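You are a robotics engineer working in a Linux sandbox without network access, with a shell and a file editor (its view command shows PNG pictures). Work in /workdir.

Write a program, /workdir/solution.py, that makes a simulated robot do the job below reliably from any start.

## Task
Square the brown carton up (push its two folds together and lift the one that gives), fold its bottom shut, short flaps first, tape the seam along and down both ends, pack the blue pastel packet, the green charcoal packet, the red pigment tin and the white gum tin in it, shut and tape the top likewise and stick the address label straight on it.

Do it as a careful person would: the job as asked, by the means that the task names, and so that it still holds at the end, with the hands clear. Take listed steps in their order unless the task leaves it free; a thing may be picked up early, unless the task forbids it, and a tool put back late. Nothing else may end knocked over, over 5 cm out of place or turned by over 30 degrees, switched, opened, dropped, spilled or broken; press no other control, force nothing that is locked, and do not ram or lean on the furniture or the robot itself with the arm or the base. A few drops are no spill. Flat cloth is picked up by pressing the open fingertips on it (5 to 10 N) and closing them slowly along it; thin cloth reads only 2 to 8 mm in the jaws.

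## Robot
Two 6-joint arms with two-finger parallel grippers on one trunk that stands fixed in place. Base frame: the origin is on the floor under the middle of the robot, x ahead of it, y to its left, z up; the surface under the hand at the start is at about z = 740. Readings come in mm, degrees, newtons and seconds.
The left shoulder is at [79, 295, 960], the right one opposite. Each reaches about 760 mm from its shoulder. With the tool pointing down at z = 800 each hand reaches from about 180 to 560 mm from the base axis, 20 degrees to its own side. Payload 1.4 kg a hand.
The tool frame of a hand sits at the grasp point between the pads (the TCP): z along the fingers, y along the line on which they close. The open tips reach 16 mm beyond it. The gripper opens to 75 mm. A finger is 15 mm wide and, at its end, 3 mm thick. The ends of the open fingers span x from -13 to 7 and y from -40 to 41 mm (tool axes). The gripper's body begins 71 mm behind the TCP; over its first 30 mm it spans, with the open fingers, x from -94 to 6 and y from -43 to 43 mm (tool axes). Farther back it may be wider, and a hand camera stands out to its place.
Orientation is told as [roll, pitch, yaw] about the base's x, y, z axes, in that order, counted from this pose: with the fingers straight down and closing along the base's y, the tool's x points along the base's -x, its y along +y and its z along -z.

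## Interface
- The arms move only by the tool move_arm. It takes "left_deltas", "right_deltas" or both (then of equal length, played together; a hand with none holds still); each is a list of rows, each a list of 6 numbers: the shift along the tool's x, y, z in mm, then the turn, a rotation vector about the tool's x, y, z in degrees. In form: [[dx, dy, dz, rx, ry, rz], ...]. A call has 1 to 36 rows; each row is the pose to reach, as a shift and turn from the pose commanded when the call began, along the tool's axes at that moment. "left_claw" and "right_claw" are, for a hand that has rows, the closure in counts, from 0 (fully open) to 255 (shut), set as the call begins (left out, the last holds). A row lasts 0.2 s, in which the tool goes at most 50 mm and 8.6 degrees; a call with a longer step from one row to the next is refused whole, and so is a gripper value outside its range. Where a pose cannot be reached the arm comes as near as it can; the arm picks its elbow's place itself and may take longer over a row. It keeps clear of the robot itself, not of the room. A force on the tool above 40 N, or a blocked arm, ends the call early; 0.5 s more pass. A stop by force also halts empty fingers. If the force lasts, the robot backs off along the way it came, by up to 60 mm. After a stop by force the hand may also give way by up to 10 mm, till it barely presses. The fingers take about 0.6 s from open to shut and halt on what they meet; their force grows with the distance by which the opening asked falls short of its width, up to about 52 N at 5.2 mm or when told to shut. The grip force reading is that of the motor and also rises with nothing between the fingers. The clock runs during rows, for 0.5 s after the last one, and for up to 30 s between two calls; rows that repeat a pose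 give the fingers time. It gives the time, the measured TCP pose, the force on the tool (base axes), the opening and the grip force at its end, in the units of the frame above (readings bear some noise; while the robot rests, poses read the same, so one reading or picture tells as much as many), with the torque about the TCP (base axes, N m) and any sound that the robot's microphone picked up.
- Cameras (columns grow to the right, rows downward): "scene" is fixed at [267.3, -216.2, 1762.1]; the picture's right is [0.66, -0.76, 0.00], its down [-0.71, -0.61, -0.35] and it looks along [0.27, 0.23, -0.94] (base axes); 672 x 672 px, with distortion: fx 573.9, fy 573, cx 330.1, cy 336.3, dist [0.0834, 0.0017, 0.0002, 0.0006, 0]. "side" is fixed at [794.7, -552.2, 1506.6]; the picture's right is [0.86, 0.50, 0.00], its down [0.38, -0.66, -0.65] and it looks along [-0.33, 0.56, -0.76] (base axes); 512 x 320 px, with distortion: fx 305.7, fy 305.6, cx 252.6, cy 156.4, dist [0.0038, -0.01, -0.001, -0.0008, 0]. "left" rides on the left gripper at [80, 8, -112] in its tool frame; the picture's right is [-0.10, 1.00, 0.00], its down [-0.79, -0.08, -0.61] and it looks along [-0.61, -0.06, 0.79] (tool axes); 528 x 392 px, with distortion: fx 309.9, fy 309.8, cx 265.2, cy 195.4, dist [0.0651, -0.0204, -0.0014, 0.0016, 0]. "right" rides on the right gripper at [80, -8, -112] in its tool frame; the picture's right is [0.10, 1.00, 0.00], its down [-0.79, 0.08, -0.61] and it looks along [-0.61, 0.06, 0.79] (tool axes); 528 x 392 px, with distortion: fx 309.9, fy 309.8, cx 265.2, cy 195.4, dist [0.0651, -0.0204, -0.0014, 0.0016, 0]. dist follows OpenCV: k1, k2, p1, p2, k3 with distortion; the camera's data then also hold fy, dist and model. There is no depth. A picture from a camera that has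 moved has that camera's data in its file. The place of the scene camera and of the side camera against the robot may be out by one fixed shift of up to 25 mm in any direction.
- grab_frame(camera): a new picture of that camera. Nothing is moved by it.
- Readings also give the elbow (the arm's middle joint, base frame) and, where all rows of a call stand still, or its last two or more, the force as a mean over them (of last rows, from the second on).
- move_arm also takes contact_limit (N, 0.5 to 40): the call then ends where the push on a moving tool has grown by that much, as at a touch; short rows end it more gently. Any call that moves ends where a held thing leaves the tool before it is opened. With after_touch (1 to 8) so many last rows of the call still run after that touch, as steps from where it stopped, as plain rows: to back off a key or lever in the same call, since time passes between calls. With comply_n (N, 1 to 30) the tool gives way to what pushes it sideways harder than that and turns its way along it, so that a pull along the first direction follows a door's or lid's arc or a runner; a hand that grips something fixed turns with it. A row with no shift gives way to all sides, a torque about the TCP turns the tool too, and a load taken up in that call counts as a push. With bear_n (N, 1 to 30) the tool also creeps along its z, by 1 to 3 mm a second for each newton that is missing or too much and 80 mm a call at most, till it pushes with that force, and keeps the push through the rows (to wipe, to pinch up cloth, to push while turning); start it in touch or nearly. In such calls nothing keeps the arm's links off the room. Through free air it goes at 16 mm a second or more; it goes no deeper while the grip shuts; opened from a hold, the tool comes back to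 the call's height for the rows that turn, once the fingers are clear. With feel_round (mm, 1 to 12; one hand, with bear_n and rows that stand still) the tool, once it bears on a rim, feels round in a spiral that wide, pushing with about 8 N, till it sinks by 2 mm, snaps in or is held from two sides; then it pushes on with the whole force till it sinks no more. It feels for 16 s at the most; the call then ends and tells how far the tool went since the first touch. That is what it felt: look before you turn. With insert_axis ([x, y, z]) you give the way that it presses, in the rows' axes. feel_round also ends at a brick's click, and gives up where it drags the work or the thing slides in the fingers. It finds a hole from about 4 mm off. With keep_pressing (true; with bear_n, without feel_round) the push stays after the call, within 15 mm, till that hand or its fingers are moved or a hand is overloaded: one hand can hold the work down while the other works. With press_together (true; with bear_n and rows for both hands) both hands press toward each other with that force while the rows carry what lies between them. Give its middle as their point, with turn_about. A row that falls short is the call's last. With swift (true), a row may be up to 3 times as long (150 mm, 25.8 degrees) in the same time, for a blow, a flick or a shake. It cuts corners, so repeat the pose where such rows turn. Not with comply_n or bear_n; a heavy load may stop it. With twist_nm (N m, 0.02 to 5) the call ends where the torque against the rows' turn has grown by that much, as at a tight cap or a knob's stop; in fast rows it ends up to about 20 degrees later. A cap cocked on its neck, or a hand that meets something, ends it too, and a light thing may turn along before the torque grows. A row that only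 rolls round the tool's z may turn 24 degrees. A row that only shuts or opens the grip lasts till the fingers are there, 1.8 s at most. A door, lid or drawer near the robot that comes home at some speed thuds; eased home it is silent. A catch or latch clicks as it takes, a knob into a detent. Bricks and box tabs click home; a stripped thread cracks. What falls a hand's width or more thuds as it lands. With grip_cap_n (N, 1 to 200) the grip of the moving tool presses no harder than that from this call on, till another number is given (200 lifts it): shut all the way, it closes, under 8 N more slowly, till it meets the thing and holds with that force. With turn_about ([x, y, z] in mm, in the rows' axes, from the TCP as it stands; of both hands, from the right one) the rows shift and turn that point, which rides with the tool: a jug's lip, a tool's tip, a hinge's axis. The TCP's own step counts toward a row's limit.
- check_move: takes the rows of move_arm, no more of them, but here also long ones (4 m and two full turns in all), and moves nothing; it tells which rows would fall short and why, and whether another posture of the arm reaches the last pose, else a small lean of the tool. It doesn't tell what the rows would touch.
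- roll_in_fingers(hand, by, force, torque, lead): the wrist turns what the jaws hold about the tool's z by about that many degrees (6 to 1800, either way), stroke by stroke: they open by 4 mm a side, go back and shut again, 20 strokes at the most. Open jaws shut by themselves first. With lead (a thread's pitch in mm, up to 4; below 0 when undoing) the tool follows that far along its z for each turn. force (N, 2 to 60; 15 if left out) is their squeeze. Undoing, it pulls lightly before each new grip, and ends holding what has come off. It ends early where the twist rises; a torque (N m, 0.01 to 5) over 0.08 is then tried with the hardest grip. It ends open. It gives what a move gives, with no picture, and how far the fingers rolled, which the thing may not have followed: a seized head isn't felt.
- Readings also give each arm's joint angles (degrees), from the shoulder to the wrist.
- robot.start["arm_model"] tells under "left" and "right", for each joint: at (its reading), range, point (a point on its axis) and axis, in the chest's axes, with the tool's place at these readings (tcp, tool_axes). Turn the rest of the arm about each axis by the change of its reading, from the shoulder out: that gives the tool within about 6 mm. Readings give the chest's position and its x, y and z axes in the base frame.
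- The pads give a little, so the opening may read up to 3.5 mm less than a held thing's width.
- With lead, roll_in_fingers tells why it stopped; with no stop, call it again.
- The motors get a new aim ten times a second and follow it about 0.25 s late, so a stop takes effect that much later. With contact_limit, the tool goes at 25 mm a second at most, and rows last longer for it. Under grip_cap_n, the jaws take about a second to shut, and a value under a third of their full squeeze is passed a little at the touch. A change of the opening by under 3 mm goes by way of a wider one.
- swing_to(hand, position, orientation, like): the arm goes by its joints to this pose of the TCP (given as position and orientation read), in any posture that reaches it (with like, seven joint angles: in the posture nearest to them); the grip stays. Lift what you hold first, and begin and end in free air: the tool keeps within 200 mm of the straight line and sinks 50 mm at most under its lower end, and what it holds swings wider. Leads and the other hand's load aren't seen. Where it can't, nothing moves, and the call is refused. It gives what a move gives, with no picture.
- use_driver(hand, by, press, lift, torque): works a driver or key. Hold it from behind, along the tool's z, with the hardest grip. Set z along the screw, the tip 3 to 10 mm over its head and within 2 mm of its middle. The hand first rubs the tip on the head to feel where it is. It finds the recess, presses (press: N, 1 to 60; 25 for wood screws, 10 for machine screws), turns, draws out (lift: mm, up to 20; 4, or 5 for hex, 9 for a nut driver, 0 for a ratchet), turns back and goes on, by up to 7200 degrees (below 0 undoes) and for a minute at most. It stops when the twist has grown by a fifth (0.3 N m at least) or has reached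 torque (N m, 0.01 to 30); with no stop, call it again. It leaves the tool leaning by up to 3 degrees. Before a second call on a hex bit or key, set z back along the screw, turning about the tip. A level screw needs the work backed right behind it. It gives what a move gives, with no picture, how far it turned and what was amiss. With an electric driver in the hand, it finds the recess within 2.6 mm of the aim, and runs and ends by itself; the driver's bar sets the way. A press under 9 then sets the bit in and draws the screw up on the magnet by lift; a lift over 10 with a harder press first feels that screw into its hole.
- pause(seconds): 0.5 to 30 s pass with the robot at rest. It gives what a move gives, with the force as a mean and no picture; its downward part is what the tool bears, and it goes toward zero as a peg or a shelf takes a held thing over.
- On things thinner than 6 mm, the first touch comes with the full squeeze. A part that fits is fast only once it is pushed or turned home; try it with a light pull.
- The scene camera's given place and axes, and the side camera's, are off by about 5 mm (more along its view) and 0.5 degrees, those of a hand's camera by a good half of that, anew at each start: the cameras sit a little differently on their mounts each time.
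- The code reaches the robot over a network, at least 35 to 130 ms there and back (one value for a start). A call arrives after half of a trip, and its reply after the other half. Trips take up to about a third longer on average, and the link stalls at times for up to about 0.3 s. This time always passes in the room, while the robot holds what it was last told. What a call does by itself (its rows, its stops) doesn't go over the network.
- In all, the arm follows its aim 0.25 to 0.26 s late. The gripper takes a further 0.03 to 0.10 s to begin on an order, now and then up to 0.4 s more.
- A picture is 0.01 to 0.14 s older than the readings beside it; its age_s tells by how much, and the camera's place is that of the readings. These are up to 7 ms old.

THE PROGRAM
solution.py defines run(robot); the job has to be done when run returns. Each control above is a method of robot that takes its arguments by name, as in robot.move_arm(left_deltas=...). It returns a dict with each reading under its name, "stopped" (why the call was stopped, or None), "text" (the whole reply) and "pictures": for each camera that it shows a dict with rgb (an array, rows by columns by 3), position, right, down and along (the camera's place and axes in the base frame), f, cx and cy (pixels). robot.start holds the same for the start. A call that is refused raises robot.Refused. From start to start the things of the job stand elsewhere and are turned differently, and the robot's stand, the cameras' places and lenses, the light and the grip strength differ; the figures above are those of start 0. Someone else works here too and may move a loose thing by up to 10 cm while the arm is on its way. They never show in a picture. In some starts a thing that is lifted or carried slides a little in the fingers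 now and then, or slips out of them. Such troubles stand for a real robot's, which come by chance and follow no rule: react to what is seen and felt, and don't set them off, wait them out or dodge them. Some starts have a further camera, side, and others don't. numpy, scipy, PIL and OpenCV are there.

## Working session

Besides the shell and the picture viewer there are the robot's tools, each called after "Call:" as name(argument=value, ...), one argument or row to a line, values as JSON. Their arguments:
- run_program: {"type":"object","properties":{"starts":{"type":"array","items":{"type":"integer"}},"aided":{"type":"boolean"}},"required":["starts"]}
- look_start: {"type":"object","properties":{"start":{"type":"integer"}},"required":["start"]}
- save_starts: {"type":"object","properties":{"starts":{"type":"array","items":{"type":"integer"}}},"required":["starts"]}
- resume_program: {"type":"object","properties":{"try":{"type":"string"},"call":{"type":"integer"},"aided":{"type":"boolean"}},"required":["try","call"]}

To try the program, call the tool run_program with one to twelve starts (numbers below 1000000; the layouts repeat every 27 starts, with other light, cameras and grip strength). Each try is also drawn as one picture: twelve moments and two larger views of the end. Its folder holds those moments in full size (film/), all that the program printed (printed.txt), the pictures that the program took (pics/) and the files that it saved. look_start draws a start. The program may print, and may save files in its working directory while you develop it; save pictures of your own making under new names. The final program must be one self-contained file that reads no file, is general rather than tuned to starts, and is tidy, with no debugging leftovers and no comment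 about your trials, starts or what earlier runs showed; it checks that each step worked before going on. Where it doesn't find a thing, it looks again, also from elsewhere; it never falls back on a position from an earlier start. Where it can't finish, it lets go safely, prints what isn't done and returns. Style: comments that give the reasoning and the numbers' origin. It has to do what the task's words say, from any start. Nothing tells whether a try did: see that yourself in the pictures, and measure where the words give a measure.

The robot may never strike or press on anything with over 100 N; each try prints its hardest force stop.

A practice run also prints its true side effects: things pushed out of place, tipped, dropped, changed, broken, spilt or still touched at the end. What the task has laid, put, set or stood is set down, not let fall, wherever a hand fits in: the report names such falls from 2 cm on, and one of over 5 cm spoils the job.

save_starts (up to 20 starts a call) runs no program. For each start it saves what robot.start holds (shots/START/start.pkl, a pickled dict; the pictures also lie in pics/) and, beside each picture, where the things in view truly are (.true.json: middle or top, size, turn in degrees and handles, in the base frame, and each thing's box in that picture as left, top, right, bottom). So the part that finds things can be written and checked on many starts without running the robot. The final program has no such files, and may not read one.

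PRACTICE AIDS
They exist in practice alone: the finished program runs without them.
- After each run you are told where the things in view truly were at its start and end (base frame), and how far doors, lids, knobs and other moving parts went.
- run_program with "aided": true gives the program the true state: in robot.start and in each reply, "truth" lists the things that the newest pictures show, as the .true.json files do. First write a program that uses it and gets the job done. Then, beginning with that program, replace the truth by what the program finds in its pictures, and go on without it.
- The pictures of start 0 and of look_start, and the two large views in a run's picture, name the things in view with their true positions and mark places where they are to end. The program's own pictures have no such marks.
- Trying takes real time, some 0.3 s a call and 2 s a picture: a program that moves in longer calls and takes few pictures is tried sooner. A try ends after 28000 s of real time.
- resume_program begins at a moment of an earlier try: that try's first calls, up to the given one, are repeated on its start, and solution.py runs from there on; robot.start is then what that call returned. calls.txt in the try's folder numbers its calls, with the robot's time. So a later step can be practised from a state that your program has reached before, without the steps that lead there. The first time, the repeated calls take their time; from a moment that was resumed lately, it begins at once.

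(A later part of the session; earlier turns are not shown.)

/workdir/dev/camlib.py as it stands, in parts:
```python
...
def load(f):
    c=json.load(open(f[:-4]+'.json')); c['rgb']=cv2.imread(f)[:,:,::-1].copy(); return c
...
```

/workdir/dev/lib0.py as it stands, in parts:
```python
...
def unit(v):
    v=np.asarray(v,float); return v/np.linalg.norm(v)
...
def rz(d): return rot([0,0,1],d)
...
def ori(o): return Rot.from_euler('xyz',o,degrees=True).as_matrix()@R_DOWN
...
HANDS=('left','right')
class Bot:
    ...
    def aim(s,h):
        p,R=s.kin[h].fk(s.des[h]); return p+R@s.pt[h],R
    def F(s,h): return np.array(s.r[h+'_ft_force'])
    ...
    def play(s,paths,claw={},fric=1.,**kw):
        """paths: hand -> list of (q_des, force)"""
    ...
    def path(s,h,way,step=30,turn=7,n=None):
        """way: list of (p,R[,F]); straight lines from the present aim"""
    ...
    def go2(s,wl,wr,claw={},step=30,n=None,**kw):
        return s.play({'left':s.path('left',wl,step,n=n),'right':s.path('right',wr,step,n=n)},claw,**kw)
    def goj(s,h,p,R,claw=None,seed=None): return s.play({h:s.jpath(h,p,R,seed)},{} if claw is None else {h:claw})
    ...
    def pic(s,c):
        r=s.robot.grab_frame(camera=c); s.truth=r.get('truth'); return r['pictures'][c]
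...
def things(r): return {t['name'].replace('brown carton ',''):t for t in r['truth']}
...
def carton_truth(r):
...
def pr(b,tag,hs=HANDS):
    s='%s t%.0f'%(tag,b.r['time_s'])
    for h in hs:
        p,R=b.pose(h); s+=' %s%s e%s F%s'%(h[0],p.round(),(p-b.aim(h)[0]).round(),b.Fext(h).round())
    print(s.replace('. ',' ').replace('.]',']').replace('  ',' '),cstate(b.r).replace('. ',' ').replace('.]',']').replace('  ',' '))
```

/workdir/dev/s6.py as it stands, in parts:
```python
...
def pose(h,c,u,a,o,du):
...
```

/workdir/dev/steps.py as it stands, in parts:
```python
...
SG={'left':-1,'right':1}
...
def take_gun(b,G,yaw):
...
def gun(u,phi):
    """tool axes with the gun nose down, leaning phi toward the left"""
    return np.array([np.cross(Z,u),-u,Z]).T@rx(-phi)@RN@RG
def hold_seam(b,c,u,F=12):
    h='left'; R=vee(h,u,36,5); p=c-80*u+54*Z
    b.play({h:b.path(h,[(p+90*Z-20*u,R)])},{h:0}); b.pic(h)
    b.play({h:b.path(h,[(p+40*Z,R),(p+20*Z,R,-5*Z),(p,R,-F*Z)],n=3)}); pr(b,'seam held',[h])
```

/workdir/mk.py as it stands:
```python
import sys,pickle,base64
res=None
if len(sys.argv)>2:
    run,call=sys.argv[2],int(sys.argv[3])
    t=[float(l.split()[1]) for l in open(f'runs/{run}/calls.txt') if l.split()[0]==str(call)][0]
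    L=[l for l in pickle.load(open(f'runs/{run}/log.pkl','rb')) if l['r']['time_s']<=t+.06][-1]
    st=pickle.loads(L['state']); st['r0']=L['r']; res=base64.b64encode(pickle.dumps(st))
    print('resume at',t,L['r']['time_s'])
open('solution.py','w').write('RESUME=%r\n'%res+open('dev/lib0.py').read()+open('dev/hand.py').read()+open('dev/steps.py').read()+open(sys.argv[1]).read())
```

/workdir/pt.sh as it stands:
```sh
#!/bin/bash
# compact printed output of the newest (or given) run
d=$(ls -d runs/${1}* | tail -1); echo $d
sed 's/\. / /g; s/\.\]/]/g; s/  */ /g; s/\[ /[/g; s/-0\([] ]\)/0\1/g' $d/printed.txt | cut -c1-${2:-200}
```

View /workdir/start0/pics/000_side.png

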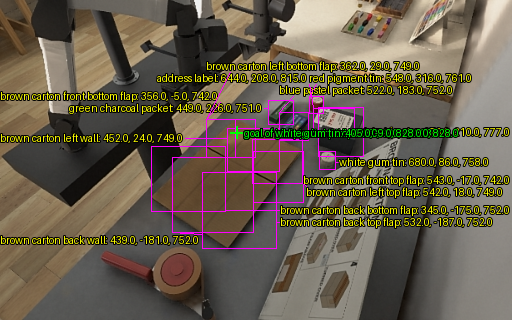

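```bash
cd /workdir; ls runs; tail -5 runs/023_start6/calls.txt; ./pt.sh 023; ls v | head -50; ls shots/6 shots/6/pics; python3 -c "
import json;d=json.load(open('shots/6/pics/000_scene.true.json'));print(json.dumps(d)[:5000])"
```

```text
003_start0
004_start0
005_start0
006_start0
007_start0
008_start0
009_start4
010_start4
011_start4
012_start4
013_start6
014_start6
015_start6
016_start6
017_start6
018_start6
019_start6
020_start0
021_start6
022_start6
023_start6
024_start6
025_start6
90 148.8 s move_arm
91 149.8 s move_arm
92 150.9 s move_arm
93 151.9 s move_arm
94 153.0 s move_arm
runs/023_start6
start t108 l[417 -44 920] e[0 5 -7] F[-2 1 -10] r[380 -155 993] e[1 -2 -3] F[-1 1 0] c [431 -88 876] u [66 -75 0] v [0 0 -100] bbf=90 btf=4 fbf=15 lbf=99 lw=88 rbf=99 rw=88
0 a 15.2 tip angle 3.3 rho 66 N 0.4 T -0.2 Fu -1.5 Ncmd 0.0 c [431 -88 876] u [66 -75 0] v [0 0 -100] bbf=90 btf=4 fbf=15 lbf=99 lw=88 rbf=99 rw=88
1 a 18.0 tip angle 14.6 rho 64 N 1.4 T -0.4 Fu 0.1 Ncmd 0.7 c [431 -88 876] u [66 -75 0] v [0 0 -100] bbf=90 btf=4 fbf=18 lbf=99 lw=88 rbf=99 rw=88
2 a 20.0 tip angle 17.1 rho 64 N 2.6 T -0.9 Fu -0.3 Ncmd 1.4 c [431 -88 876] u [66 -75 0] v [0 0 -100] bbf=90 btf=4 fbf=20 lbf=99 lw=88 rbf=99 rw=88
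3 a 21.8 tip angle 19.2 rho 64 N 3.4 T -1.0 Fu -0.2 Ncmd 2.1 c [431 -88 876] u [66 -75 0] v [0 0 -100] bbf=90 btf=4 fbf=22 lbf=98 lw=88 rbf=99 rw=88
4 a 23.4 tip angle 21.2 rho 64 N 3.9 T -1.0 Fu -0.3 Ncmd 2.8 c [431 -88 876] u [66 -75 0] v [0 0 -100] bbf=90 btf=4 fbf=23 lbf=98 lw=88 rbf=99 rw=88
5 a 26.0 tip angle 24.1 rho 64 N 5.2 T -1.6 Fu -0.6 Ncmd 3.5 c [431 -88 876] u [66 -75 0] v [0 0 -100] bbf=90 btf=4 fbf=26 lbf=98 lw=88 rbf=99 rw=88
6 a 28.1 tip angle 26.4 rho 64 N 5.4 T -1.1 Fu -0.3 Ncmd 4.2 c [432 -88 876] u [66 -75 0] v [0 0 -100] bbf=90 btf=4 fbf=28 lbf=98 lw=88 rbf=99 rw=88
7 a 30.6 tip angle 29.3 rho 64 N 5.6 T -0.7 Fu -0.2 Ncmd 4.9 c [433 -87 876] u [66 -75 0] v [0 0 -100] bbf=90 btf=5 fbf=31 lbf=98 lw=88 rbf=99 rw=88
8 a 30.9 tip angle 29.8 rho 64 N 7.0 T -1.6 Fu -0.4 Ncmd 5.6 c [436 -85 876] u [67 -75 0] v [0 0 -100] bbf=90 btf=6 fbf=31 lbf=98 lw=88 rbf=99 rw=88
9 a 30.9 tip angle 29.8 rho 64 N 7.2 T -2.1 Fu -0.9 Ncmd 6.3 c [436 -84 876] u [67 -74 0] v [0 0 -100] bbf=90 btf=7 fbf=31 lbf=98 lw=88 rbf=99 rw=88
10 a 30.9 tip angle 30.0 rho 64 N 7.8 T -2.1 Fu -1.0 Ncmd 7.0 c [437 -83 876] u [67 -74 0] v [0 0 -100] bbf=90 btf=7 fbf=31 lbf=98 lw=88 rbf=99 rw=88
11 a 30.9 tip angle 30.0 rho 64 N 8.4 T -2.1 Fu -0.8 Ncmd 7.7 c [437 -83 876] u [67 -74 0] v [0 0 -100] bbf=90 btf=7 fbf=31 lbf=98 lw=88 rbf=99 rw=88
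12 a 31.0 tip angle 30.1 rho 64 N 8.8 T -1.8 Fu -0.7 Ncmd 8.4 c [437 -83 876] u [67 -74 0] v [0 0 -100] bbf=90 btf=7 fbf=31 lbf=98 lw=88 rbf=99 rw=88
13 a 31.0 tip angle 30.2 rho 64 N 9.5 T -2.0 Fu -0.8 Ncmd 9.1 c [438 -82 876] u [67 -74 0] v [0 -1 -100] bbf=90 btf=8 fbf=31 lbf=98 lw=88 rbf=99 rw=88
14 a 31.0 tip angle 30.9 rho 65 N 10.1 T -2.1 Fu -0.6 Ncmd 9.8 c [440 -80 876] u [68 -73 0] v [0 -1 -100] bbf=90 btf=9 fbf=31 lbf=98 lw=88 rbf=99 rw=88
15 a 31.1 tip angle 31.2 rho 65 N 10.5 T -1.8 Fu -0.6 Ncmd 10.5 c [440 -80 876] u [68 -73 0] v [0 -1 -100] bbf=90 btf=9 fbf=31 lbf=98 lw=88 rbf=99 rw=88
16 a 31.2 tip angle 31.2 rho 64 N 11.2 T -2.0 Fu -0.6 Ncmd 11.2 c [442 -78 876] u [69 -73 0] v [0 -1 -100] bbf=90 btf=10 fbf=31 lbf=98 lw=88 rbf=99 rw=88
17 a 31.6 tip angle 31.9 rho 64 N 11.7 T -2.0 Fu -0.4 Ncmd 11.9 c [444 -76 876] u [70 -71 0] v [0 -1 -100] bbf=90 btf=10 fbf=32 lbf=98 lw=88 rbf=99 rw=88
18 a 32.2 tip angle 32.5 rho 65 N 11.9 T -1.8 Fu -0.2 Ncmd 12.6 c [447 -72 876] u [72 -69 0] v [-1 -1 -100] bbf=90 btf=11 fbf=32 lbf=98 lw=88 rbf=99 rw=88
19 a 33.2 tip angle 33.9 rho 65 N 12.7 T -1.9 Fu -0.2 Ncmd 13.3 c [450 -69 876] u [74 -67 0] v [0 -1 -100] bbf=90 btf=11 fbf=33 lbf=98 lw=88 rbf=99 rw=88
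20 a 35.3 tip angle 36.2 rho 65 N 12.3 T -1.1 Fu -0.1 Ncmd 14.0 c [452 -65 876] u [77 -63 0] v [0 -1 -100] bbf=90 btf=10 fbf=35 lbf=98 lw=88 rbf=99 rw=88
21 a 43.9 tip angle 45.5 rho 65 N 10.1 T 1.0 Fu 0.1 Ncmd 14.7 c [456 -64 876] u [80 -60 0] v [0 -1 -100] bbf=90 btf=9 fbf=44 lbf=98 lw=88 rbf=99 rw=88
22 a 45.3 tip angle 47.4 rho 65 N 13.9 T -0.9 Fu 0.2 Ncmd 14.4 c [457 -61 876] u [80 -59 0] v [0 -1 -100] bbf=90 btf=10 fbf=45 lbf=98 lw=88 rbf=99 rw=88
23 a 47.2 tip angle 49.3 rho 65 N 14.7 T -0.7 Fu 0.0 Ncmd 15.1 c [457 -61 876] u [80 -59 0] v [0 -1 -100] bbf=90 btf=10 fbf=47 lbf=98 lw=88 rbf=99 rw=88
24 a 50.4 tip angle 52.6 rho 65 N 17.0 T -0.9 Fu 0.0 Ncmd 15.8 c [458 -60 876] u [80 -59 0] v [0 -1 -100] bbf=90 btf=11 fbf=50 lbf=98 lw=88 rbf=99 rw=88
25 a 54.6 tip angle 56.4 rho 66 N 18.1 T -0.6 Fu -0.1 Ncmd 16.5 c [458 -60 876] u [80 -59 0] v [0 -1 -100] bbf=90 btf=11 fbf=55 lbf=98 lw=88 rbf=99 rw=88
26 a 83.6 tip angle 82.2 rho 75 N 9.7 T 3.9 Fu 0.2 Ncmd 16.5 c [454 -65 876] u [81 -59 0] v [0 -1 -100] bbf=90 btf=7 fbf=84 lbf=98 lw=88 rbf=99 rw=88
27 a 90.5 tip angle 90.4 rho 80 N 16.7 T 0.4 Fu -0.5 Ncmd 16.2 c [450 -69 876] u [80 -59 0] v [0 0 -100] bbf=90 fbf=90 ftf=2 lbf=98 lw=88 rbf=99 rw=88
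0 a 90.5 tip angle 90.4 rho 80 N 16.5 T 0.3 Fu -0.5 Ncmd 16.2 c [450 -69 876] u [80 -59 0] v [0 0 -100] bbf=90 fbf=90 ftf=2 lbf=98 lw=88 rbf=99 rw=88
1 a 90.5 tip angle 90.0 rho 79 N 9.9 T -0.6 Fu -0.2 Ncmd 15.2 c [448 -72 876] u [80 -59 0] v [0 0 -100] bbf=90 fbf=90 ftf=4 lbf=98 lw=88 rbf=99 rw=88
2 a 90.5 tip angle 89.8 rho 78 N 7.3 T -1.7 Fu 0.0 Ncmd 14.2 c [447 -73 876] u [80 -59 0] v [0 0 -100] bbf=90 fbf=90 ftf=5 lbf=98 lw=88 rbf=99 rw=88
3 a 90.5 tip angle 89.7 rho 78 N 6.9 T -1.5 Fu -0.1 Ncmd 13.2 c [447 -73 876] u [80 -59 0] v [0 0 -100] bbf=90 fbf=90 ftf=5 lbf=98 lw=88 rbf=99 rw=88
4 a 90.5 tip angle 89.7 rho 79 N 6.4 T -1.5 Fu -0.1 Ncmd 12.2 c [447 -74 876] u [80 -59 0] v [0 0 -100] bbf=90 fbf=90 ftf=6 lbf=98 lw=88 rbf=99 rw=88
5 a 90.5 tip angle 89.5 rho 78 N 5.2 T -2.6 Fu -0.6 Ncmd 11.2 c [446 -75 876] u [80 -59 0] v [0 0 -100] bbf=90 fbf=90 ftf=6 lbf=98 lw=88 rbf=99 rw=88
6 a 90.5 tip angle 89.2 rho 79 N 4.6 T -1.7 Fu -0.1 Ncmd 10.2 c [446 -75 876] u [80 -59 0] v [0 0 -100] bbf=90 fbf=90 ftf=6 lbf=98 lw=88 rbf=99 rw=88
7 a 90.5 tip angle 89.1 rho 79 N 3.6 T -1.9 Fu -0.0 Ncmd 9.2 c [446 -75 876] u [80 -59 0] v [0 0 -100] bbf=90 fbf=90 ftf=6 lbf=98 lw=88 rbf=99 rw=88
8 a 90.5 tip angle 88.9 rho 79 N 3.0 T -1.9 Fu -0.2 Ncmd 8.2 c [446 -75 876] u [80 -59 0] v [0 0 -100] bbf=90 fbf=90 ftf=6 lbf=98 lw=88 rbf=99 rw=88
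9 a 90.5 tip angle 88.8 rho 79 N 2.0 T -2.0 Fu -0.2 Ncmd 7.2 c [446 -75 876] u [80 -59 0] v [0 0 -100] bbf=90 fbf=90 ftf=6 lbf=98 lw=88 rbf=99 rw=88
a.png
b.png
shots/6:
pics
start.pkl

shots/6/pics:
000_left.json
000_left.png
000_left.true.json
000_right.json
000_right.png
000_right.true.json
000_scene.json
000_scene.png
000_scene.true.json
000_side.json
000_side.png
000_side.true.json
{"time_s": 0.0, "things": [{"name": "brown carton", "centre": [455.0, -65.0, 742.0], "size": [240.0, 101.0, 4.0], "yaw": -90.0, "tilt": 0, "foot_top_z": [740.0, 743.0], "box": [278, 414, 328, 424]}, {"name": "blue pastel packet", "centre": [427.0, 185.0, 752.0], "size": [100.0, 54.0, 24.0], "yaw": 106.0, "tilt": 0, "foot_top_z": [740.0, 764.0], "box": [253, 420, 300, 454]}, {"name": "brown carton inside", "top": [410.0, -65.0, 828.0], "size": [228.0, 158.0], "yaw": -90.0}, {"name": "green charcoal packet", "centre": [335.0, 150.0, 751.0], "size": [110.0, 34.0, 22.0], "yaw": -94.0, "tilt": 0, "foot_top_z": [740.0, 762.0], "box": [308, 423, 361, 457]}, {"name": "red pigment tin", "centre": [531.0, 276.0, 761.0], "size": [48.0, 48.0, 42.0], "yaw": -90.0, "tilt": 0, "foot_top_z": [740.0, 782.0], "box": [179, 421, 209, 454]}, {"name": "white gum tin", "centre": [603.0, 266.0, 758.0], "size": [42.0, 42.0, 36.0], "yaw": -108.0, "tilt": 0, "foot_top_z": [740.0, 776.0], "box": [151, 417, 176, 445]}, {"name": "address label", "centre": [620.0, 155.0, 815.0], "size": [76.0, 114.0, 0.0], "yaw": -90.0, "tilt": 0, "foot_top_z": [814.0, 816.0], "box": [156, 373, 233, 391]}, {"name": "brown carton left bottom flap", "centre": [365.0, -30.0, 749.0], "handles": [[330.0, -57.0, 750.0]], "moves": "turns", "axis": [0.0, -1.0, 0.03], "pivot": [408.0, -30.0, 749.0], "now": 0.0, "shut_open": [90.0, 0.0], "box":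 [324, 394, 406, 428]}, {"name": "brown carton front bottom flap", "centre": [361.0, -65.0, 742.0], "handles": [[326.0, -26.0, 742.0]], "moves": "turns", "axis": [0.0, 1.0, 0.0], "pivot": [404.0, -65.0, 742.0], "now": 0.0, "shut_open": [90.0, 0.0], "box": [328, 395, 423, 430]}, {"name": "brown carton back bottom flap", "centre": [361.0, -235.0, 752.0], "handles": [[326.0, -274.0, 752.0]], "moves": "turns", "axis": [0.0, -1.0, 0.0], "pivot": [404.0, -235.0, 752.0], "now": 0.0, "shut_open": [90.0, 0.0], "box": [368, 367, 431, 400]}, {"name": "brown carton left wall", "centre": [455.0, -30.0, 749.0], "moves": "turns", "axis": [-1.0, 0.0, 0.0], "pivot": [455.0, -115.0, 750.0], "now": 2.0, "shut_open": [90.0, 0.0], "box": [280, 387, 366, 421]}, {"name": "brown carton right bottom flap", "centre": [365.0, -270.0, 745.0], "handles": [[330.0, -243.0, 744.0]], "moves": "turns", "axis": [0.0, 1.0, -0.03], "pivot": [408.0, -270.0, 745.0], "now": -0.0, "shut_open": [90.0, 0.0], "box": [418, 386, 434, 395]}, {"name": "brown carton back wall", "centre": [455.0, -235.0, 752.0], "moves": "turns", "axis": [-1.0, 0.0, 0.0], "pivot": [455.0, -355.0, 750.0], "now": 178.0, "shut_open": [90.0, 0.0], "box": [324, 361, 418, 395]}, {"name": "label feeder", "centre": [646.0, 155.0, 777.0], "size": [120.0, 118.0, 75.0], "yaw": -90.0, "tilt": 0, "foot_top_z": [740.0, 815.0], "box": [137, 369, 226, 431]}, {"name": "brown carton right wall", "centre": [455.0, -270.0, 745.0], "moves": "turns", "axis": [-1.0, 0.0, 0.0], "pivot": [455.0, -185.0, 743.0], "now": 2.0, "shut_open": [90.0, 0.0]}, {"name": "brown carton left top flap", "centre": [545.0, -30.0, 749.0], "handles": [[580.0, -30.0, 749.0]], "moves": "turns", "axis": [0.0, 1.0, -0.03], "pivot": [502.0, -30.0, 749.0], "now": 0.0, "shut_open": [90.0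, 0.0], "box": [243, 382, 324, 413]}]}
```

```bash
cd /workdir; cat dev/e12.py
cat > dev/e13.py <<'E'
def frame(b):
    b.pic('side'); b.r['truth']=b.truth
    c,R=carton_truth(b.r); u=R[:,0].copy(); u[2]=0
    return c,unit(u)
def main(b):
    c,u=frame(b); f=np.cross(Z,u); pr(b,'start')
    b.r=b.robot.pause(seconds=3)
    b.go2(*[[(b.pose(h)[0]+25*Z-SG[h]*10*f,None,-3*Z),(b.pose(h)[0]+65*Z-SG[h]*25*f+SG[h]*10*u,)] for h in HANDS],n=4); pr(b,'released')
    b.go2(*[[(b.aim(h)[0]+25*Z+SG[h]*110*u,)] for h in HANDS])
    b.goj('right',np.array([440,-470,930.]),ori([0,-20,0])); b.pic('right'); g=things(dict(truth=b.truth)).get('red tape gun'); print(g)
    c,u=frame(b); pr(b,'free'); hold_seam(b,c,u,9)
    take_gun(b,np.array(g['centre'])+rz(g['yaw'])@[141.5,-50.5,0],g['yaw'])
    c,u=frame(b)
    b.goj('right',c+200*u+40*Z,gun(u,-20)); pr(b,'gun ready'); b.pic('left'); b.pic('side'); b.pic('right'); print(things(dict(truth=b.truth)))
E
python3 mk.py dev/e13.py 023_start6 94
```

```text
def cf(b):
    c,R=carton_truth(b.r); u=R[:,0].copy(); u[2]=0; u=unit(u); return c,u,np.cross(Z,u)
def main(b):
    c,u,f=cf(b); h='right'
    pl,RL=b.pose('left'); b.go('left',pl,b.aim('left')[1],-13*Z)
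    p,R=b.pose(h); b.go(h,p-15*f+10*Z,b.aim(h)[1]); b.pt[h]=TIP.copy()
    R=vee(h,u,30,20,40)
    dr=lambda a: cs(a)[1]*f+cs(a)[0]*Z
    def hinge(): c,u,f=cf(b); return c+50.5*Z-86.75*f+15*u
    b.go(h,hinge()+68*dr(15)+15*dr(-75),R); pr(b,'start')
    N=0
    def ang(): return things(b.r)['front bottom flap']['now']
    for k in range(34):
        c,u,f=cf(b); a=ang(); p=b.pose(h)[0]-hinge(); Fe=b.Fext(h)
        print(k,'a %.1f tip angle %.1f rho %.0f  N %.1f  T %.1f Fu %.1f Ncmd %.1f'%(a,np.degrees(np.arctan2(p@f,p[2])),np.hypot(p@f,p[2]),Fe@dr(a+90),Fe@dr(a),Fe@u,N),cstate(b.r))
        if a>88: break
        N+=.7 if k<2 or a-a0<4 else -.3 if a-a0>8 else 0
        a0=a
        b.play({h:b.path(h,[(hinge()+68*dr(a+4)+5*dr(a-86),R,N*dr(a+94))],n=2)})
    b.pic('side'); b.r=b.robot.pause(seconds=4)
    for k in range(10):
        c,u,f=cf(b); a=ang(); p=b.pose(h)[0]-hinge(); Fe=b.Fext(h)
        print(k,'a %.1f tip angle %.1f rho %.0f  N %.1f  T %.1f Fu %.1f Ncmd %.1f'%(a,np.degrees(np.arctan2(p@f,p[2])),np.hypot(p@f,p[2]),Fe@dr(a+90),Fe@dr(a),Fe@u,N),cstate(b.r))
        N=max(N-1,0)
        b.play({h:b.path(h,[(hinge()+68*dr(a-4)+5*dr(a-94),R,N*dr(a+86))],n=2)})
resume at 153.0 153.0
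```

Call:
resume_program(
  try="023_start6",
  call=94,
  aided=true,
)

```text
start 6: the program ran to its end; ended at 193 s after 23 calls; force stops 0; side effects: parcel back bottom is still touched; parcel front bottom is still touched; parcel gun is still touched; picture: runs/026_start6/film.png
truly, at the start (base frame, mm): brown carton middle [455.0, -65.0, 742.0], turned -90.0 degrees; blue pastel packet middle [427.0, 185.0, 752.0], turned 106.0 degrees; brown carton inside top [410.0, -65.0, 828.0], turned -90.0 degrees; green charcoal packet middle [335.0, 150.0, 751.0], turned -94.0 degrees; red pigment tin middle [531.0, 276.0, 761.0], turned -90.0 degrees; white gum tin middle [603.0, 266.0, 758.0], turned -108.0 degrees; address label middle [620.0, 155.0, 815.0], turned -90.0 degrees; brown carton left bottom flap middle [365.0, -30.0, 749.0], turned to 0.0 degrees (shut 90.0, open 0.0); brown carton front bottom flap middle [361.0, -65.0, 742.0], turned to 0.0 degrees (shut 90.0, open 0.0); brown carton back bottom flap middle [361.0, -235.0, 752.0], turned to 0.0 degrees (shut 90.0, open 0.0); brown carton left wall middle [455.0, -30.0, 749.0], turned to 2.0 degrees (shut 90.0, open 0.0); brown carton right bottom flap middle [365.0, -270.0, 745.0], turned to -0.0 degrees (shut 90.0, open 0.0); brown carton back wall middle [455.0, -235.0, 752.0], turned to 178.0 degrees (shut 90.0, open 0.0); label feeder middle [646.0, 155.0, 777.0], turned -90.0 degrees; brown carton right wall middle [455.0, -270.0, 745.0], turned to 2.0 degrees (shut 90.0, open 0.0); brown carton left top flap middle [545.0, -30.0, 749.0], turned to 0.0 degrees (shut 90.0, open 0.0)
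truly, at the end (base frame, mm): brown carton middle [396.0, -141.0, 876.0], turned -36.0 degrees; blue pastel packet middle [427.0, 185.0, 752.0], turned 106.0 degrees; brown carton inside top [446.0, -70.0, 921.0], turned -36.0 degrees; green charcoal packet middle [335.0, 150.0, 751.0], turned -94.0 degrees; red pigment tin middle [531.0, 276.0, 761.0], turned -90.0 degrees; white gum tin middle [603.0, 266.0, 758.0], turned -108.0 degrees; address label middle [620.0, 155.0, 815.0], turned -90.0 degrees; brown carton left bottom flap middle [382.0, -23.0, 917.0], turned to 98.2 degrees (shut 90.0, open 0.0); brown carton left wall middle [347.0, 2.0, 876.0], turned to 90.7 degrees (shut 90.0, open 0.0); red tape gun middle [692.0, -246.0, 1033.0], turned 129.0 degrees; brown carton front bottom flap middle [421.0, -106.0, 927.0], turned to 90.6 degrees (shut 90.0, open 0.0); brown carton back bottom flap middle [470.0, -33.0, 933.0], turned to 81.5 degrees (shut 90.0, open 0.0); brown carton back wall middle [495.0, 2.0, 876.0], turned to 89.3 degrees (shut 90.0, open 0.0); brown carton left top flap middle [347.0, 1.0, 786.0], turned to 0.7 degrees (shut 90.0, open 0.0); brown carton right bottom flap middle [509.0, -116.0, 917.0], turned to 98.7 degrees (shut 90.0, open 0.0); brown carton front top flap middle [397.0, -139.0, 783.0], turned to 2.8 degrees (shut 90.0, open 0.0)
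truly, parts that move: brown carton left bottom flap turns from 90 (shut) to 0 (open) degrees: 0 at the start, 0 to 98.9 on the way, 98.2 at the end; brown carton front bottom flap turns from 90 (shut) to 0 (open) degrees: 0 at the start, 0 to 90.6 on the way, 90.6 at the end; brown carton back bottom flap turns from 90 (shut) to 0 (open) degrees: 0 at the start, 0 to 90.5 on the way, 81.5 at the end; brown carton left wall turns from 90 (shut) to 0 (open) degrees: 2 at the start, 2 to 90.8 on the way, 90.7 at the end; brown carton right bottom flap turns from 90 (shut) to 0 (open) degrees: -0 at the start, -0 to 99.4 on the way, 98.7 at the end; brown carton back wall turns from 90 (shut) to 0 (open) degrees: 178 at the start, 89.2 to 178 on the way, 89.3 at the end; brown carton right wall turns from 90 (shut) to 0 (open) degrees: 2 at the start, 2 to 90.8 on the way, 90.8 at the end; brown carton left top flap turns from 90 (shut) to 0 (open) degrees: 0 at the start, 0 to 0.8 on the way, 0.7 at the end
31.0, 276.0, 761.0], 'size': [48.0, 48.0, 42.0], 'yaw': -90.0, 'tilt': 0, 'foot_top_z': [740.0, 782.0]}, 'white gum tin': {'name': 'white gum tin', 'centre': [603.0, 266.0, 758.0], 'size': [42.0, 42.0, 36.0], 'yaw': -108.0, 'tilt': 0, 'foot_top_z': [740.0, 776.0]}, 'address label': {'name': 'address label', 'centre': [620.0, 155.0, 815.0], 'size': [76.0, 114.0, 0.0], 'yaw': -90.0, 'tilt': 0, 'foot_top_z': [814.0, 816.0]}, 'left bottom flap': {'name': 'brown carton left bottom flap', 'centre': [382.0, -23.0, 917.0], 'handles': [[425.0, -20.0, 912.0]], 'moves': 'turns', 'axis': [0.57, 0.82, 0.0], 'pivot': [347.0, 2.0, 923.0], 'now': 98.2, 'shut_open': [90.0, 0.0]}, 'left wall': {'name': 'brown carton left wall', 'centre': [347.0, 2.0, 876.0], 'moves': 'turns', 'axis': [0.0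, 0.0, 1.0], 'pivot': [397.0, 70.0, 876.0], 'now': 90.7, 'shut_open': [90.0, 0.0]}, 'red tape gun': {'name': 'red tape gun', 'centre': [691.0, -246.0, 1031.0], 'size': [307.0, 125.0, 58.0], 'yaw': 130.0, 'tilt': 95, 'foot_top_z': [864.0, 1198.0], 'handles': [[696.0, -259.0, 1125.0]]}, 'front bottom flap': {'name': 'brown carton front bottom flap', 'centre': [421.0, -106.0, 927.0], 'handles': [[410.0, -55.0, 926.0]], 'moves': 'turns', 'axis': [-0.81, 0.58, 0.0], 'pivot': [396.0, -141.0, 927.0], 'now': 90.6, 'shut_open': [90.0, 0.0]}, 'back bottom flap': {'name': 'brown carton back bottom flap', 'centre': [470.0, -33.0, 933.0], 'handles': [[482.0, -84.0, 939.0]], 'moves': 'turns', 'axis': [0.81, -0.58, 0.0], 'pivot': [495.0, 2.0, 927.0], 'now': 81.5, 'shut_open': [90.0, 0.0]}, 'back wall': {'name': 'brown carton back wall', 'centre': [495.0, 2.0, 876.0], 'moves': 'turns', 'axis': [0.0, 0.0, 1.0], 'pivot': [591.0, -70.0, 876.0], 'now': 89.3, 'shut_open': [90.0, 0.0]}, 'left top flap': {'name': 'brown carton left top flap', 'centre': [347.0, 1.0, 786.0], 'handles': [[347.0, 1.0, 752.0]], 'moves': 'turns', 'axis': [-0.57, -0.82, 0.0], 'pivot': [347.0, 2.0, 830.0], 'now': 0.7, 'shut_open': [90.0, 0.0]}, 'right bottom flap': {'name': 'brown carton right bottom flap', 'centre': [509.0, -116.0, 917.0], 'handles': [[465.0, -119.0, 911.0]], 'moves': 'turns', 'axis': [-0.57, -0.82, 0.0], 'pivot': [544.0, -141.0, 923.0], 'now': 98.7, 'shut_open': [90.0, 0.0]}, 'front top flap': {'name': 'brown carton front top flap', 'centre': [397.0, -139.0, 783.0], 'handles': [[398.0, -137.0, 748.0]], 'moves': 'turns', 'axis': [0.81, -0.58, 0.0], 'pivot': [396.0, -141.0, 826.0], 'now': 2.8, 'shut_open': [90.0, 0.0]}}
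```

```bash
cd /workdir; ./pt.sh 026 220; ls runs/026_start6/pics runs/026_start6/film; tail -3 runs/026_start6/calls.txt
```

```text
runs/026_start6
start t153 l[424 -35 919] e[8 14 -7] F[-3 0 -9] r[460 -96 928] e[14 4 -7] F[-1 -2 -1] c [446 -75 876] u [80 -59 0] v [0 0 -100] bbf=90 fbf=90 ftf=7 lbf=98 lw=88 rbf=99 rw=88
released t159 l[430 -10 981] e[0 -1 -3] F[-3 3 5] r[458 -119 991] e[4 3 -2] F[0 -2 4] c [446 -68 876] u [81 -58 0] v [0 0 -100] bbf=54 fbf=54 lbf=98 lw=91 rbf=99 rw=91
UNREACHABLE right [475.5 -138.2 999.5] [6.3 -33.8 87.7] [12.3 46.1 33.3 88 55.8 -76.6] 103
UNREACHABLE right [497.6 -154.5 1005.7] [6.3 -33.8 87.7] [9.7 56.4 13.8 88 55.7 -79.7] 214
UNREACHABLE right [519.7 -170.8 1012 ] [6.3 -33.8 87.7] [7.4 57.1 13.8 88 55.7 -82.6] 223
UNREACHABLE right [541.8 -187.2 1018.2] [6.3 -33.8 87.7] [5.2 57.8 13.8 88 55.8 -85.2] 305
{'name': 'red tape gun', 'centre': [474.0, -486.0, 769.0], 'size': [307.0, 125.0, 58.0], 'yaw': 10.0, 'tilt': 0, 'foot_top_z': [740.0, 798.0], 'handles': [[385.0, -519.0, 769.0]]}
free t165 l[343 58 1014] e[1 2 5] F[-1 0 -1] r[438 -469 925] e[-2 1 -5] F[0 -1 2] c [446 -68 876] u [81 -58 0] v [0 0 -100] bbf=54 fbf=54 lbf=98 lw=91 rbf=99
seam held t170 l[378 -17 928] e[-3 5 -3] F[3 -2 -14] c [446 -69 876] u [81 -58 0] v [0 0 -100] bbf=81 fbf=91 ftf=3 lbf=98 lw=91 rbf=99
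gun turned by 17.0
gun gripped 21.8 t181 r[431 -522 765] e[-6 6 -1] F[-1 -1 1] c [446 -69 876] u [81 -58 0] v [0 0 -100] bbf=81 fbf=91 ftf=3 lbf=98 lw=91 rbf=99
{'name': 'red tape gun', 'centre': [473.0, -489.0, 883.0], 'size': [307.0, 125.0, 58.0], 'yaw': 28.0, 'tilt': 1, 'foot_top_z': [850.0, 915.0], 'handles': [[399.0, -549.0, 884.0]]}
UNREACHABLE right [608.4 -185.6 916.4] [69.1 -68.5 -13.3] [-8.4 63.8 18.2 25.8 25.5 4.1] 19
gun ready t192 l[378 -17 928] e[-3 4 -3] F[3 -2 -14] r[616 -185 919] e[8 0 2] F[0 0 -2] c [446 -70 876] u [81 -58 0] v [0 0 -100] bbf=82 fbf=91 ftf=3 lbf=98 lw=91 rbf=99
{'brown carton': {'name': 'brown carton', 'centre': [396.0, -141.0, 876.0], 'size': [240.0, 101.0, 4.0], 'yaw': -36.0, 'tilt': 90, 'foot_top_z': [826.0, 927.0]}, 'blue pastel packet': {'name': 'blue pastel packet', 'cent
runs/026_start6/film:
00_97s.png
01_103s.png
02_109s.png
03_116s.png
04_122s.png
05_129s.png
06_144s.png
07_153s.png
08_165s.png
09_176s.png
10_191s.png
11_193s.png

runs/026_start6/pics:
125_side.json
125_side.png
131_right.json
131_right.png
132_side.json
132_side.png
134_left.json
134_left.png
139_right.json
139_right.png
143_right.json
143_right.png
144_side.json
144_side.png
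148_left.json
148_left.png
149_side.json
149_side.png
150_right.json
150_right.png
115 192.2 s grab_frame
116 192.3 s grab_frame
117 192.5 s grab_frame
```

View /workdir/runs/026_start6/film.png

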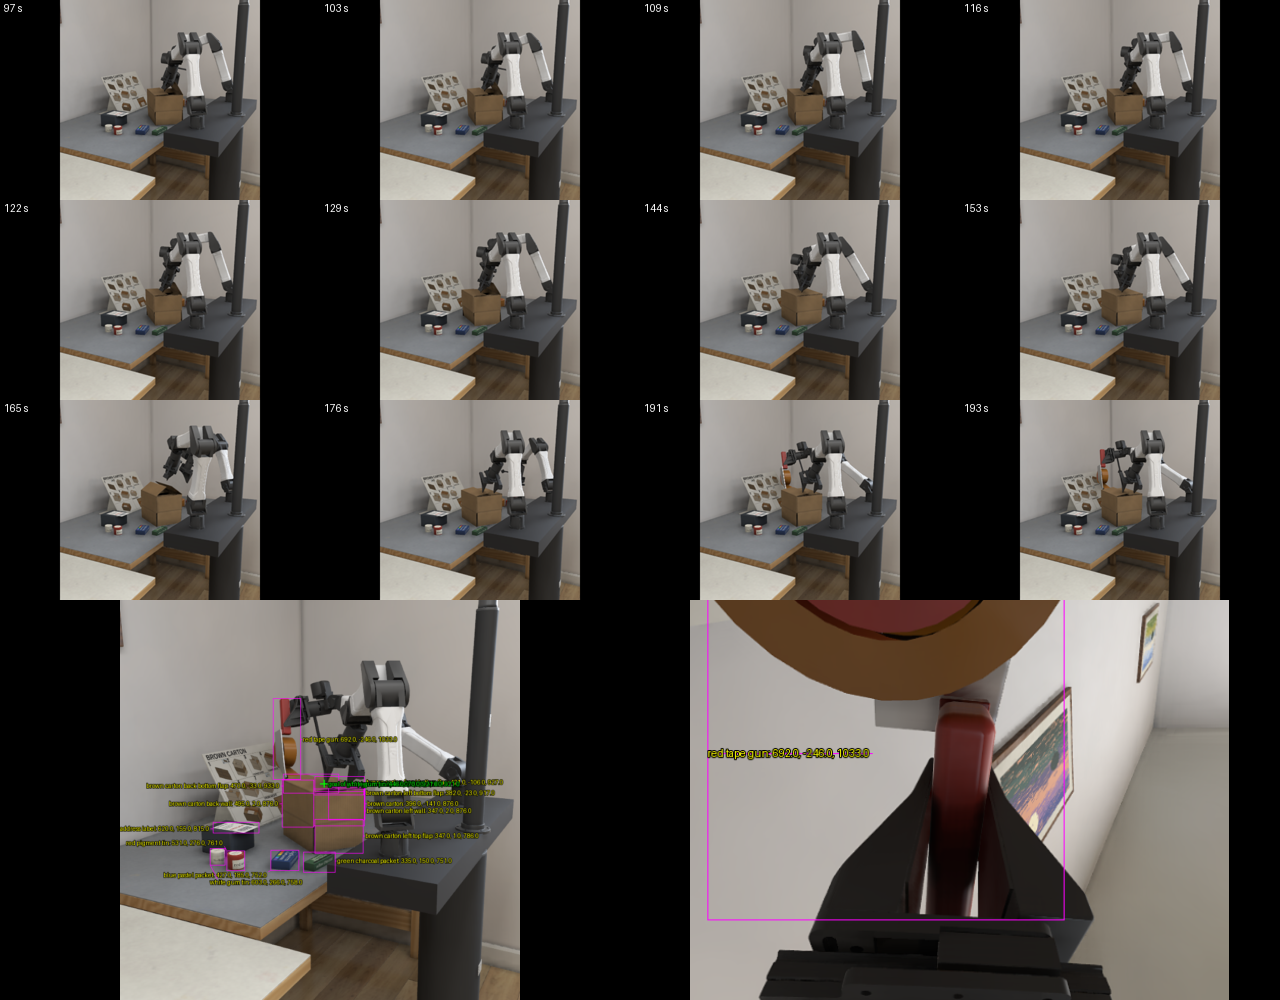

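```bash
cd /workdir; cat mont.py; p=runs/026_start6/pics; python3 mont.py 2 700 $p/134_left.png $p/148_left.png $p/149_side.png $p/139_right.png
```

```text
import sys,cv2,numpy as np,os
def mont(fs,out,cols=3,W=None):
    ims=[cv2.imread(f) for f in fs]
    W=W or ims[0].shape[1]
    H=max(int(i.shape[0]*W/i.shape[1]) for i in ims)
    o=[]
    for f,i in zip(fs,ims):
        c=np.zeros((H,W,3),np.uint8); h=int(i.shape[0]*W/i.shape[1])
        c[:h]=cv2.resize(i,(W,h),interpolation=cv2.INTER_CUBIC if W>i.shape[1] else cv2.INTER_AREA)
        cv2.putText(c,os.path.basename(f)[:-4],(4,14),0,0.5,(0,255,255),1); o.append(c)
    while len(o)%cols: o.append(np.zeros_like(o[0]))
    cv2.imwrite(out,np.vstack([np.hstack(o[k:k+cols]) for k in range(0,len(o),cols)]))
if __name__=='__main__':
    mont(sys.argv[3:],'v/a.png',int(sys.argv[1]),int(sys.argv[2]))
```

View /workdir/v/a.png

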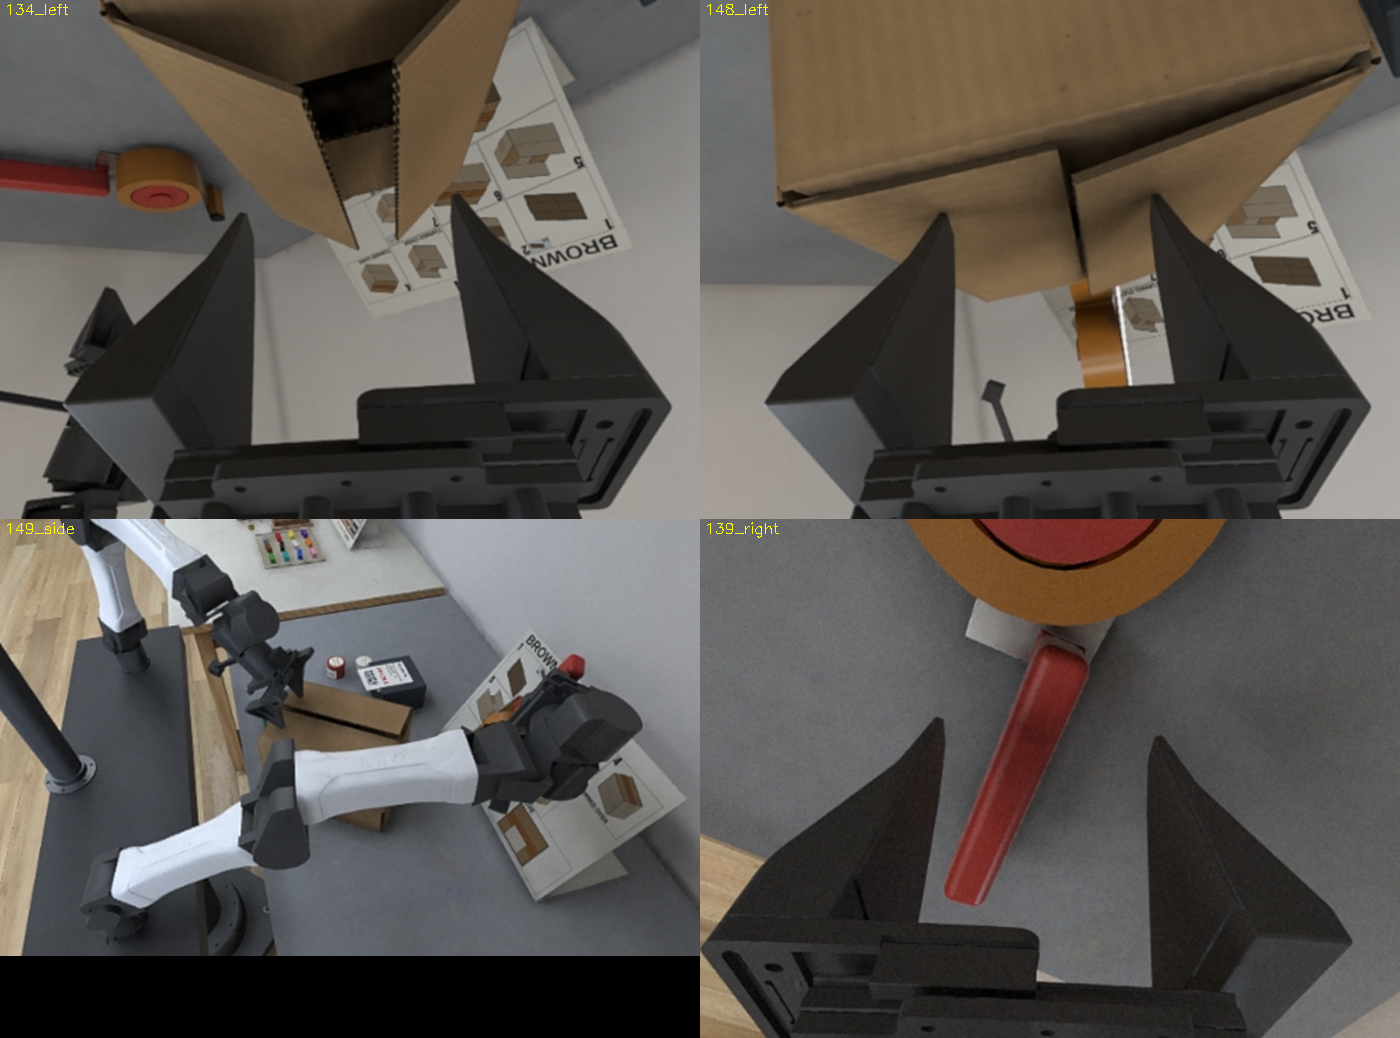

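```bash
cd /workdir; cat > dev/e14.py <<'E'
def frame(b):
    b.pic('side'); b.r['truth']=b.truth
    c,R=carton_truth(b.r); u=R[:,0].copy(); u[2]=0
    return c,unit(u)
def gs(b):
    T=things(b.r); g=T.get('red tape gun'); new=[k for k in T if 'tape' in k and k!='red tape gun']
    return (g['centre'] if g else None),[T[k] for k in new],b.r.get('sound'),b.r.get('sounds')
def main(b):
    c,u=frame(b); f=np.cross(Z,u); h='right'
    print(b.r.keys())
    def go(du,dz,phi,F,tag,n=4,pic=True):
        b.play({h:b.path(h,[(c+du*u+dz*Z+4*f,gun(u,phi),F)],n=n)}); pr(b,tag); print('  ',gs(b),b.F(h))
        if pic: b.pic('left')
    go(160,10,-20,0*u,'near',pic=False)
    go(135.5,10,-20,-1*u,'touch',pic=False)
    go(135.5,10,-20,-5*u,'press')
    go(135.5,30,-20,-5*u+2*Z,'up1',pic=False)
    go(135.5,52,-15,-4*u+2*Z,'up2')
    go(131,62,-10,-4*u-2*Z,'edge',pic=False)
    go(120,65,0,-3*u-5*Z,'top0')
    go(80,65,0,-3*u-7*Z,'top1')
    go(40,65,0,-3*u-7*Z,'top2')
    go(0,65,0,-3*u-7*Z,'top3'); b.pic('side')
    print(b.r['text'])
E
python3 mk.py dev/e14.py 026_start6 117
```

```text
resume at 192.5 192.0
```

Call:
resume_program(
  try="026_start6",
  call=117,
  aided=true,
)

```text
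start 6: the program ran to its end; ended at 209 s after 18 calls; force stops 0; side effects: parcel back bottom is still touched; parcel front bottom is still touched; parcel gun is still touched; picture: runs/027_start6/film.png
truly, at the start (base frame, mm): brown carton middle [455.0, -65.0, 742.0], turned -90.0 degrees; blue pastel packet middle [427.0, 185.0, 752.0], turned 106.0 degrees; brown carton inside top [410.0, -65.0, 828.0], turned -90.0 degrees; green charcoal packet middle [335.0, 150.0, 751.0], turned -94.0 degrees; red pigment tin middle [531.0, 276.0, 761.0], turned -90.0 degrees; white gum tin middle [603.0, 266.0, 758.0], turned -108.0 degrees; address label middle [620.0, 155.0, 815.0], turned -90.0 degrees; brown carton left bottom flap middle [365.0, -30.0, 749.0], turned to 0.0 degrees (shut 90.0, open 0.0); brown carton front bottom flap middle [361.0, -65.0, 742.0], turned to 0.0 degrees (shut 90.0, open 0.0); brown carton back bottom flap middle [361.0, -235.0, 752.0], turned to 0.0 degrees (shut 90.0, open 0.0); brown carton left wall middle [455.0, -30.0, 749.0], turned to 2.0 degrees (shut 90.0, open 0.0); brown carton right bottom flap middle [365.0, -270.0, 745.0], turned to -0.0 degrees (shut 90.0, open 0.0); brown carton back wall middle [455.0, -235.0, 752.0], turned to 178.0 degrees (shut 90.0, open 0.0); label feeder middle [646.0, 155.0, 777.0], turned -90.0 degrees; brown carton right wall middle [455.0, -270.0, 745.0], turned to 2.0 degrees (shut 90.0, open 0.0); brown carton left top flap middle [545.0, -30.0, 749.0], turned to 0.0 degrees (shut 90.0, open 0.0)
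truly, at the end (base frame, mm): brown carton middle [386.0, -135.0, 885.0], turned -36.0 degrees; blue pastel packet middle [427.0, 185.0, 752.0], turned 106.0 degrees; brown carton inside top [434.0, -63.0, 929.0], turned -36.0 degrees; green charcoal packet middle [335.0, 150.0, 751.0], turned -94.0 degrees; red pigment tin middle [531.0, 276.0, 761.0], turned -90.0 degrees; white gum tin middle [603.0, 266.0, 758.0], turned -108.0 degrees; address label middle [620.0, 155.0, 815.0], turned -90.0 degrees; brown carton left bottom flap middle [370.0, -16.0, 919.0], turned to 98.1 degrees (shut 90.0, open 0.0); brown carton left wall middle [337.0, 7.0, 876.0], turned to 90.8 degrees (shut 90.0, open 0.0); red tape gun middle [540.0, -150.0, 1081.0], turned -31.0 degrees; brown carton front bottom flap middle [408.0, -98.0, 935.0], turned to 90.6 degrees (shut 90.0, open 0.0); brown carton back bottom flap middle [457.0, -25.0, 941.0], turned to 83.0 degrees (shut 90.0, open 0.0); brown carton back wall middle [485.0, 8.0, 885.0], turned to 89.2 degrees (shut 90.0, open 0.0); brown carton left top flap middle [343.0, 3.0, 786.0], turned to 0.7 degrees (shut 90.0, open 0.0); brown carton right bottom flap middle [497.0, -109.0, 931.0], turned to 98.7 degrees (shut 90.0, open 0.0); brown carton front top flap middle [394.0, -137.0, 791.0], turned to 3.3 degrees (shut 90.0, open 0.0)
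truly, parts that move: brown carton left bottom flap turns from 90 (shut) to 0 (open) degrees: 0 at the start, 0 to 98.5 on the way, 98.1 at the end; brown carton front bottom flap turns from 90 (shut) to 0 (open) degrees: 0 at the start, 0 to 90.7 on the way, 90.6 at the end; brown carton back bottom flap turns from 90 (shut) to 0 (open) degrees: 0 at the start, 0 to 90.5 on the way, 83 at the end; brown carton left wall turns from 90 (shut) to 0 (open) degrees: 2 at the start, 2 to 90.8 on the way, 90.8 at the end; brown carton right bottom flap turns from 90 (shut) to 0 (open) degrees: -0 at the start, -0 to 99.3 on the way, 98.7 at the end; brown carton back wall turns from 90 (shut) to 0 (open) degrees: 178 at the start, 89.2 to 178 on the way, 89.2 at the end; brown carton right wall turns from 90 (shut) to 0 (open) degrees: 2 at the start, 2 to 90.8 on the way, 90.8 at the end; brown carton left top flap turns from 90 (shut) to 0 (open) degrees: 0 at the start, 0 to 0.8 on the way, 0.7 at the end
=99
   ([631.0, -204.0, 994.0], [], None, None) [10.6 -3.7 -2.8]
up1 t199 l[378 -17 927] e[-3 4 -3] F[ 3 -2 -14] r[ 552 -142 904] e[-6 3 -2] F[-4 4 1] c [445 -70 876] u [ 81 -58  0] v [  0  0 -100] bbf=82 fbf=91 ftf=3 lbf=98 lw=91 rbf=99
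   ([631.0, -203.0, 1017.0], [], None, None) [ 3.6 -3.  -7.8]
up2 t200 l[378 -17 927] e[-3 4 -3] F[ 3 -2 -14] r[ 552 -142 927] e[-7 4 -1] F[-2 3 -2] c [445 -70 876] u [ 81 -58  0] v [  0  0 -100] bbf=82 fbf=91 ftf=3 lbf=98 lw=91 rbf=99
   ([623.0, -196.0, 1049.0], [], None, None) [ 5.9 -2.5 -5.5]
edge t202 l[378 -17 927] e[-3 4 -3] F[ 3 -2 -14] r[ 549 -141 931] e[-6 1 -8] F[-2 4 -4] c [445 -70 876] u [ 81 -58 -0] v [  0  0 -100] bbf=82 fbf=91 ftf=3 lbf=98 lw=91 rbf=99
   ([613.0, -188.0, 1061.0], [], None, None) [ 9.9 -3.4 -1.6]
top0 t203 l[378 -17 927] e[-3 4 -3] F[ 3 -2 -13] r[ 544 -149 912] e[ -2 -13 -29] F[-1 4 -4] c [445 -70 876] u [ 81 -58 -0] v [  0  0 -100] bbf=82 fbf=91 ftf=3 lbf=98 lw=91 rbf=99
   ([592.0, -177.0, 1055.0], [], None, None) [ 9.3 -3.1 -2.3]
top1 t205 l[378 -17 927] e[-3 4 -3] F[ 3 -2 -13] r[ 538 -149 908] e[ 25 -36 -33] F[-3 6 -5] c [445 -70 876] u [ 81 -58 -0] v [ -0  0 -100] bbf=82 fbf=91 ftf=3 lbf=98 lw=91 rbf=99
   ([578.0, -174.0, 1057.0], [], None, None) [12.2 -4.5 -2. ]
top2 t207 l[375 -16 928] e[-6 6 -3] F[ 3 -2 -14] r[ 528 -143 913] e[ 47 -53 -29] F[-4 8 -5] c [443 -69 879] u [ 81 -58  2] v [  2  -1 -100] bbf=82 fbf=91 ftf=3 lbf=98 lw=91 rbf=99
   ([561.0, -165.0, 1065.0], [], None, None) [11.7 -5.7 -2.8]
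top3 t209 l[366 -10 928] e[-15 11 -2] F[ 5 -4 -16] r[ 515 -130 924] e[ 67 -64 -17] F[-6 8 -5] c [436 -64 885] u [ 81 -58  8] v [  7  -4 -100] bbf=83 fbf=91 ftf=3 lbf=98 lw=91 rbf=99
   ([540.0, -150.0, 1081.0], [], None, None) [14.1 -7.5 -1.9]
time_s: 208.6
left_position: [356.8, -4.4, 940.4]
left_orientation: [5.3, -32.0, -39.9]
left_ft_force: [-5.0, 5.3, 17.8]
left_moment: [-0.41, 0.21, -0.12]
left_opening: 74.9
left_gripper_force: 0.0
left_joint angles: [48.8, 15.6, 0.0, 98.8, 34.6, 99.9, 7.7]
left_elbow: [119.9, 231.0, 1214.0]
right_position: [517.0, -123.7, 1119.1]
right_orientation: [-50.9, -76.0, 95.6]
right_ft_force: [14.1, -7.5, -1.9]
right_moment: [-1.14, -1.57, 0.17]
right_opening: 23.6
right_gripper_force: 49.7
right_joint angles: [12.2, 0.3, 0.0, 108.8, -8.8, 58.7, -16.4]
right_elbow: [80.8, -294.9, 1224.0]
right joints allow a turn about the tool's z of: [120.0, -80.0]
chest position: [-0.3, -0.1, 960.0]
chest axes: [[1.0, 0.0, 0.0001], [0.0, 1.0, 0.0], [-0.0001, 0.0, 1.0]]
```

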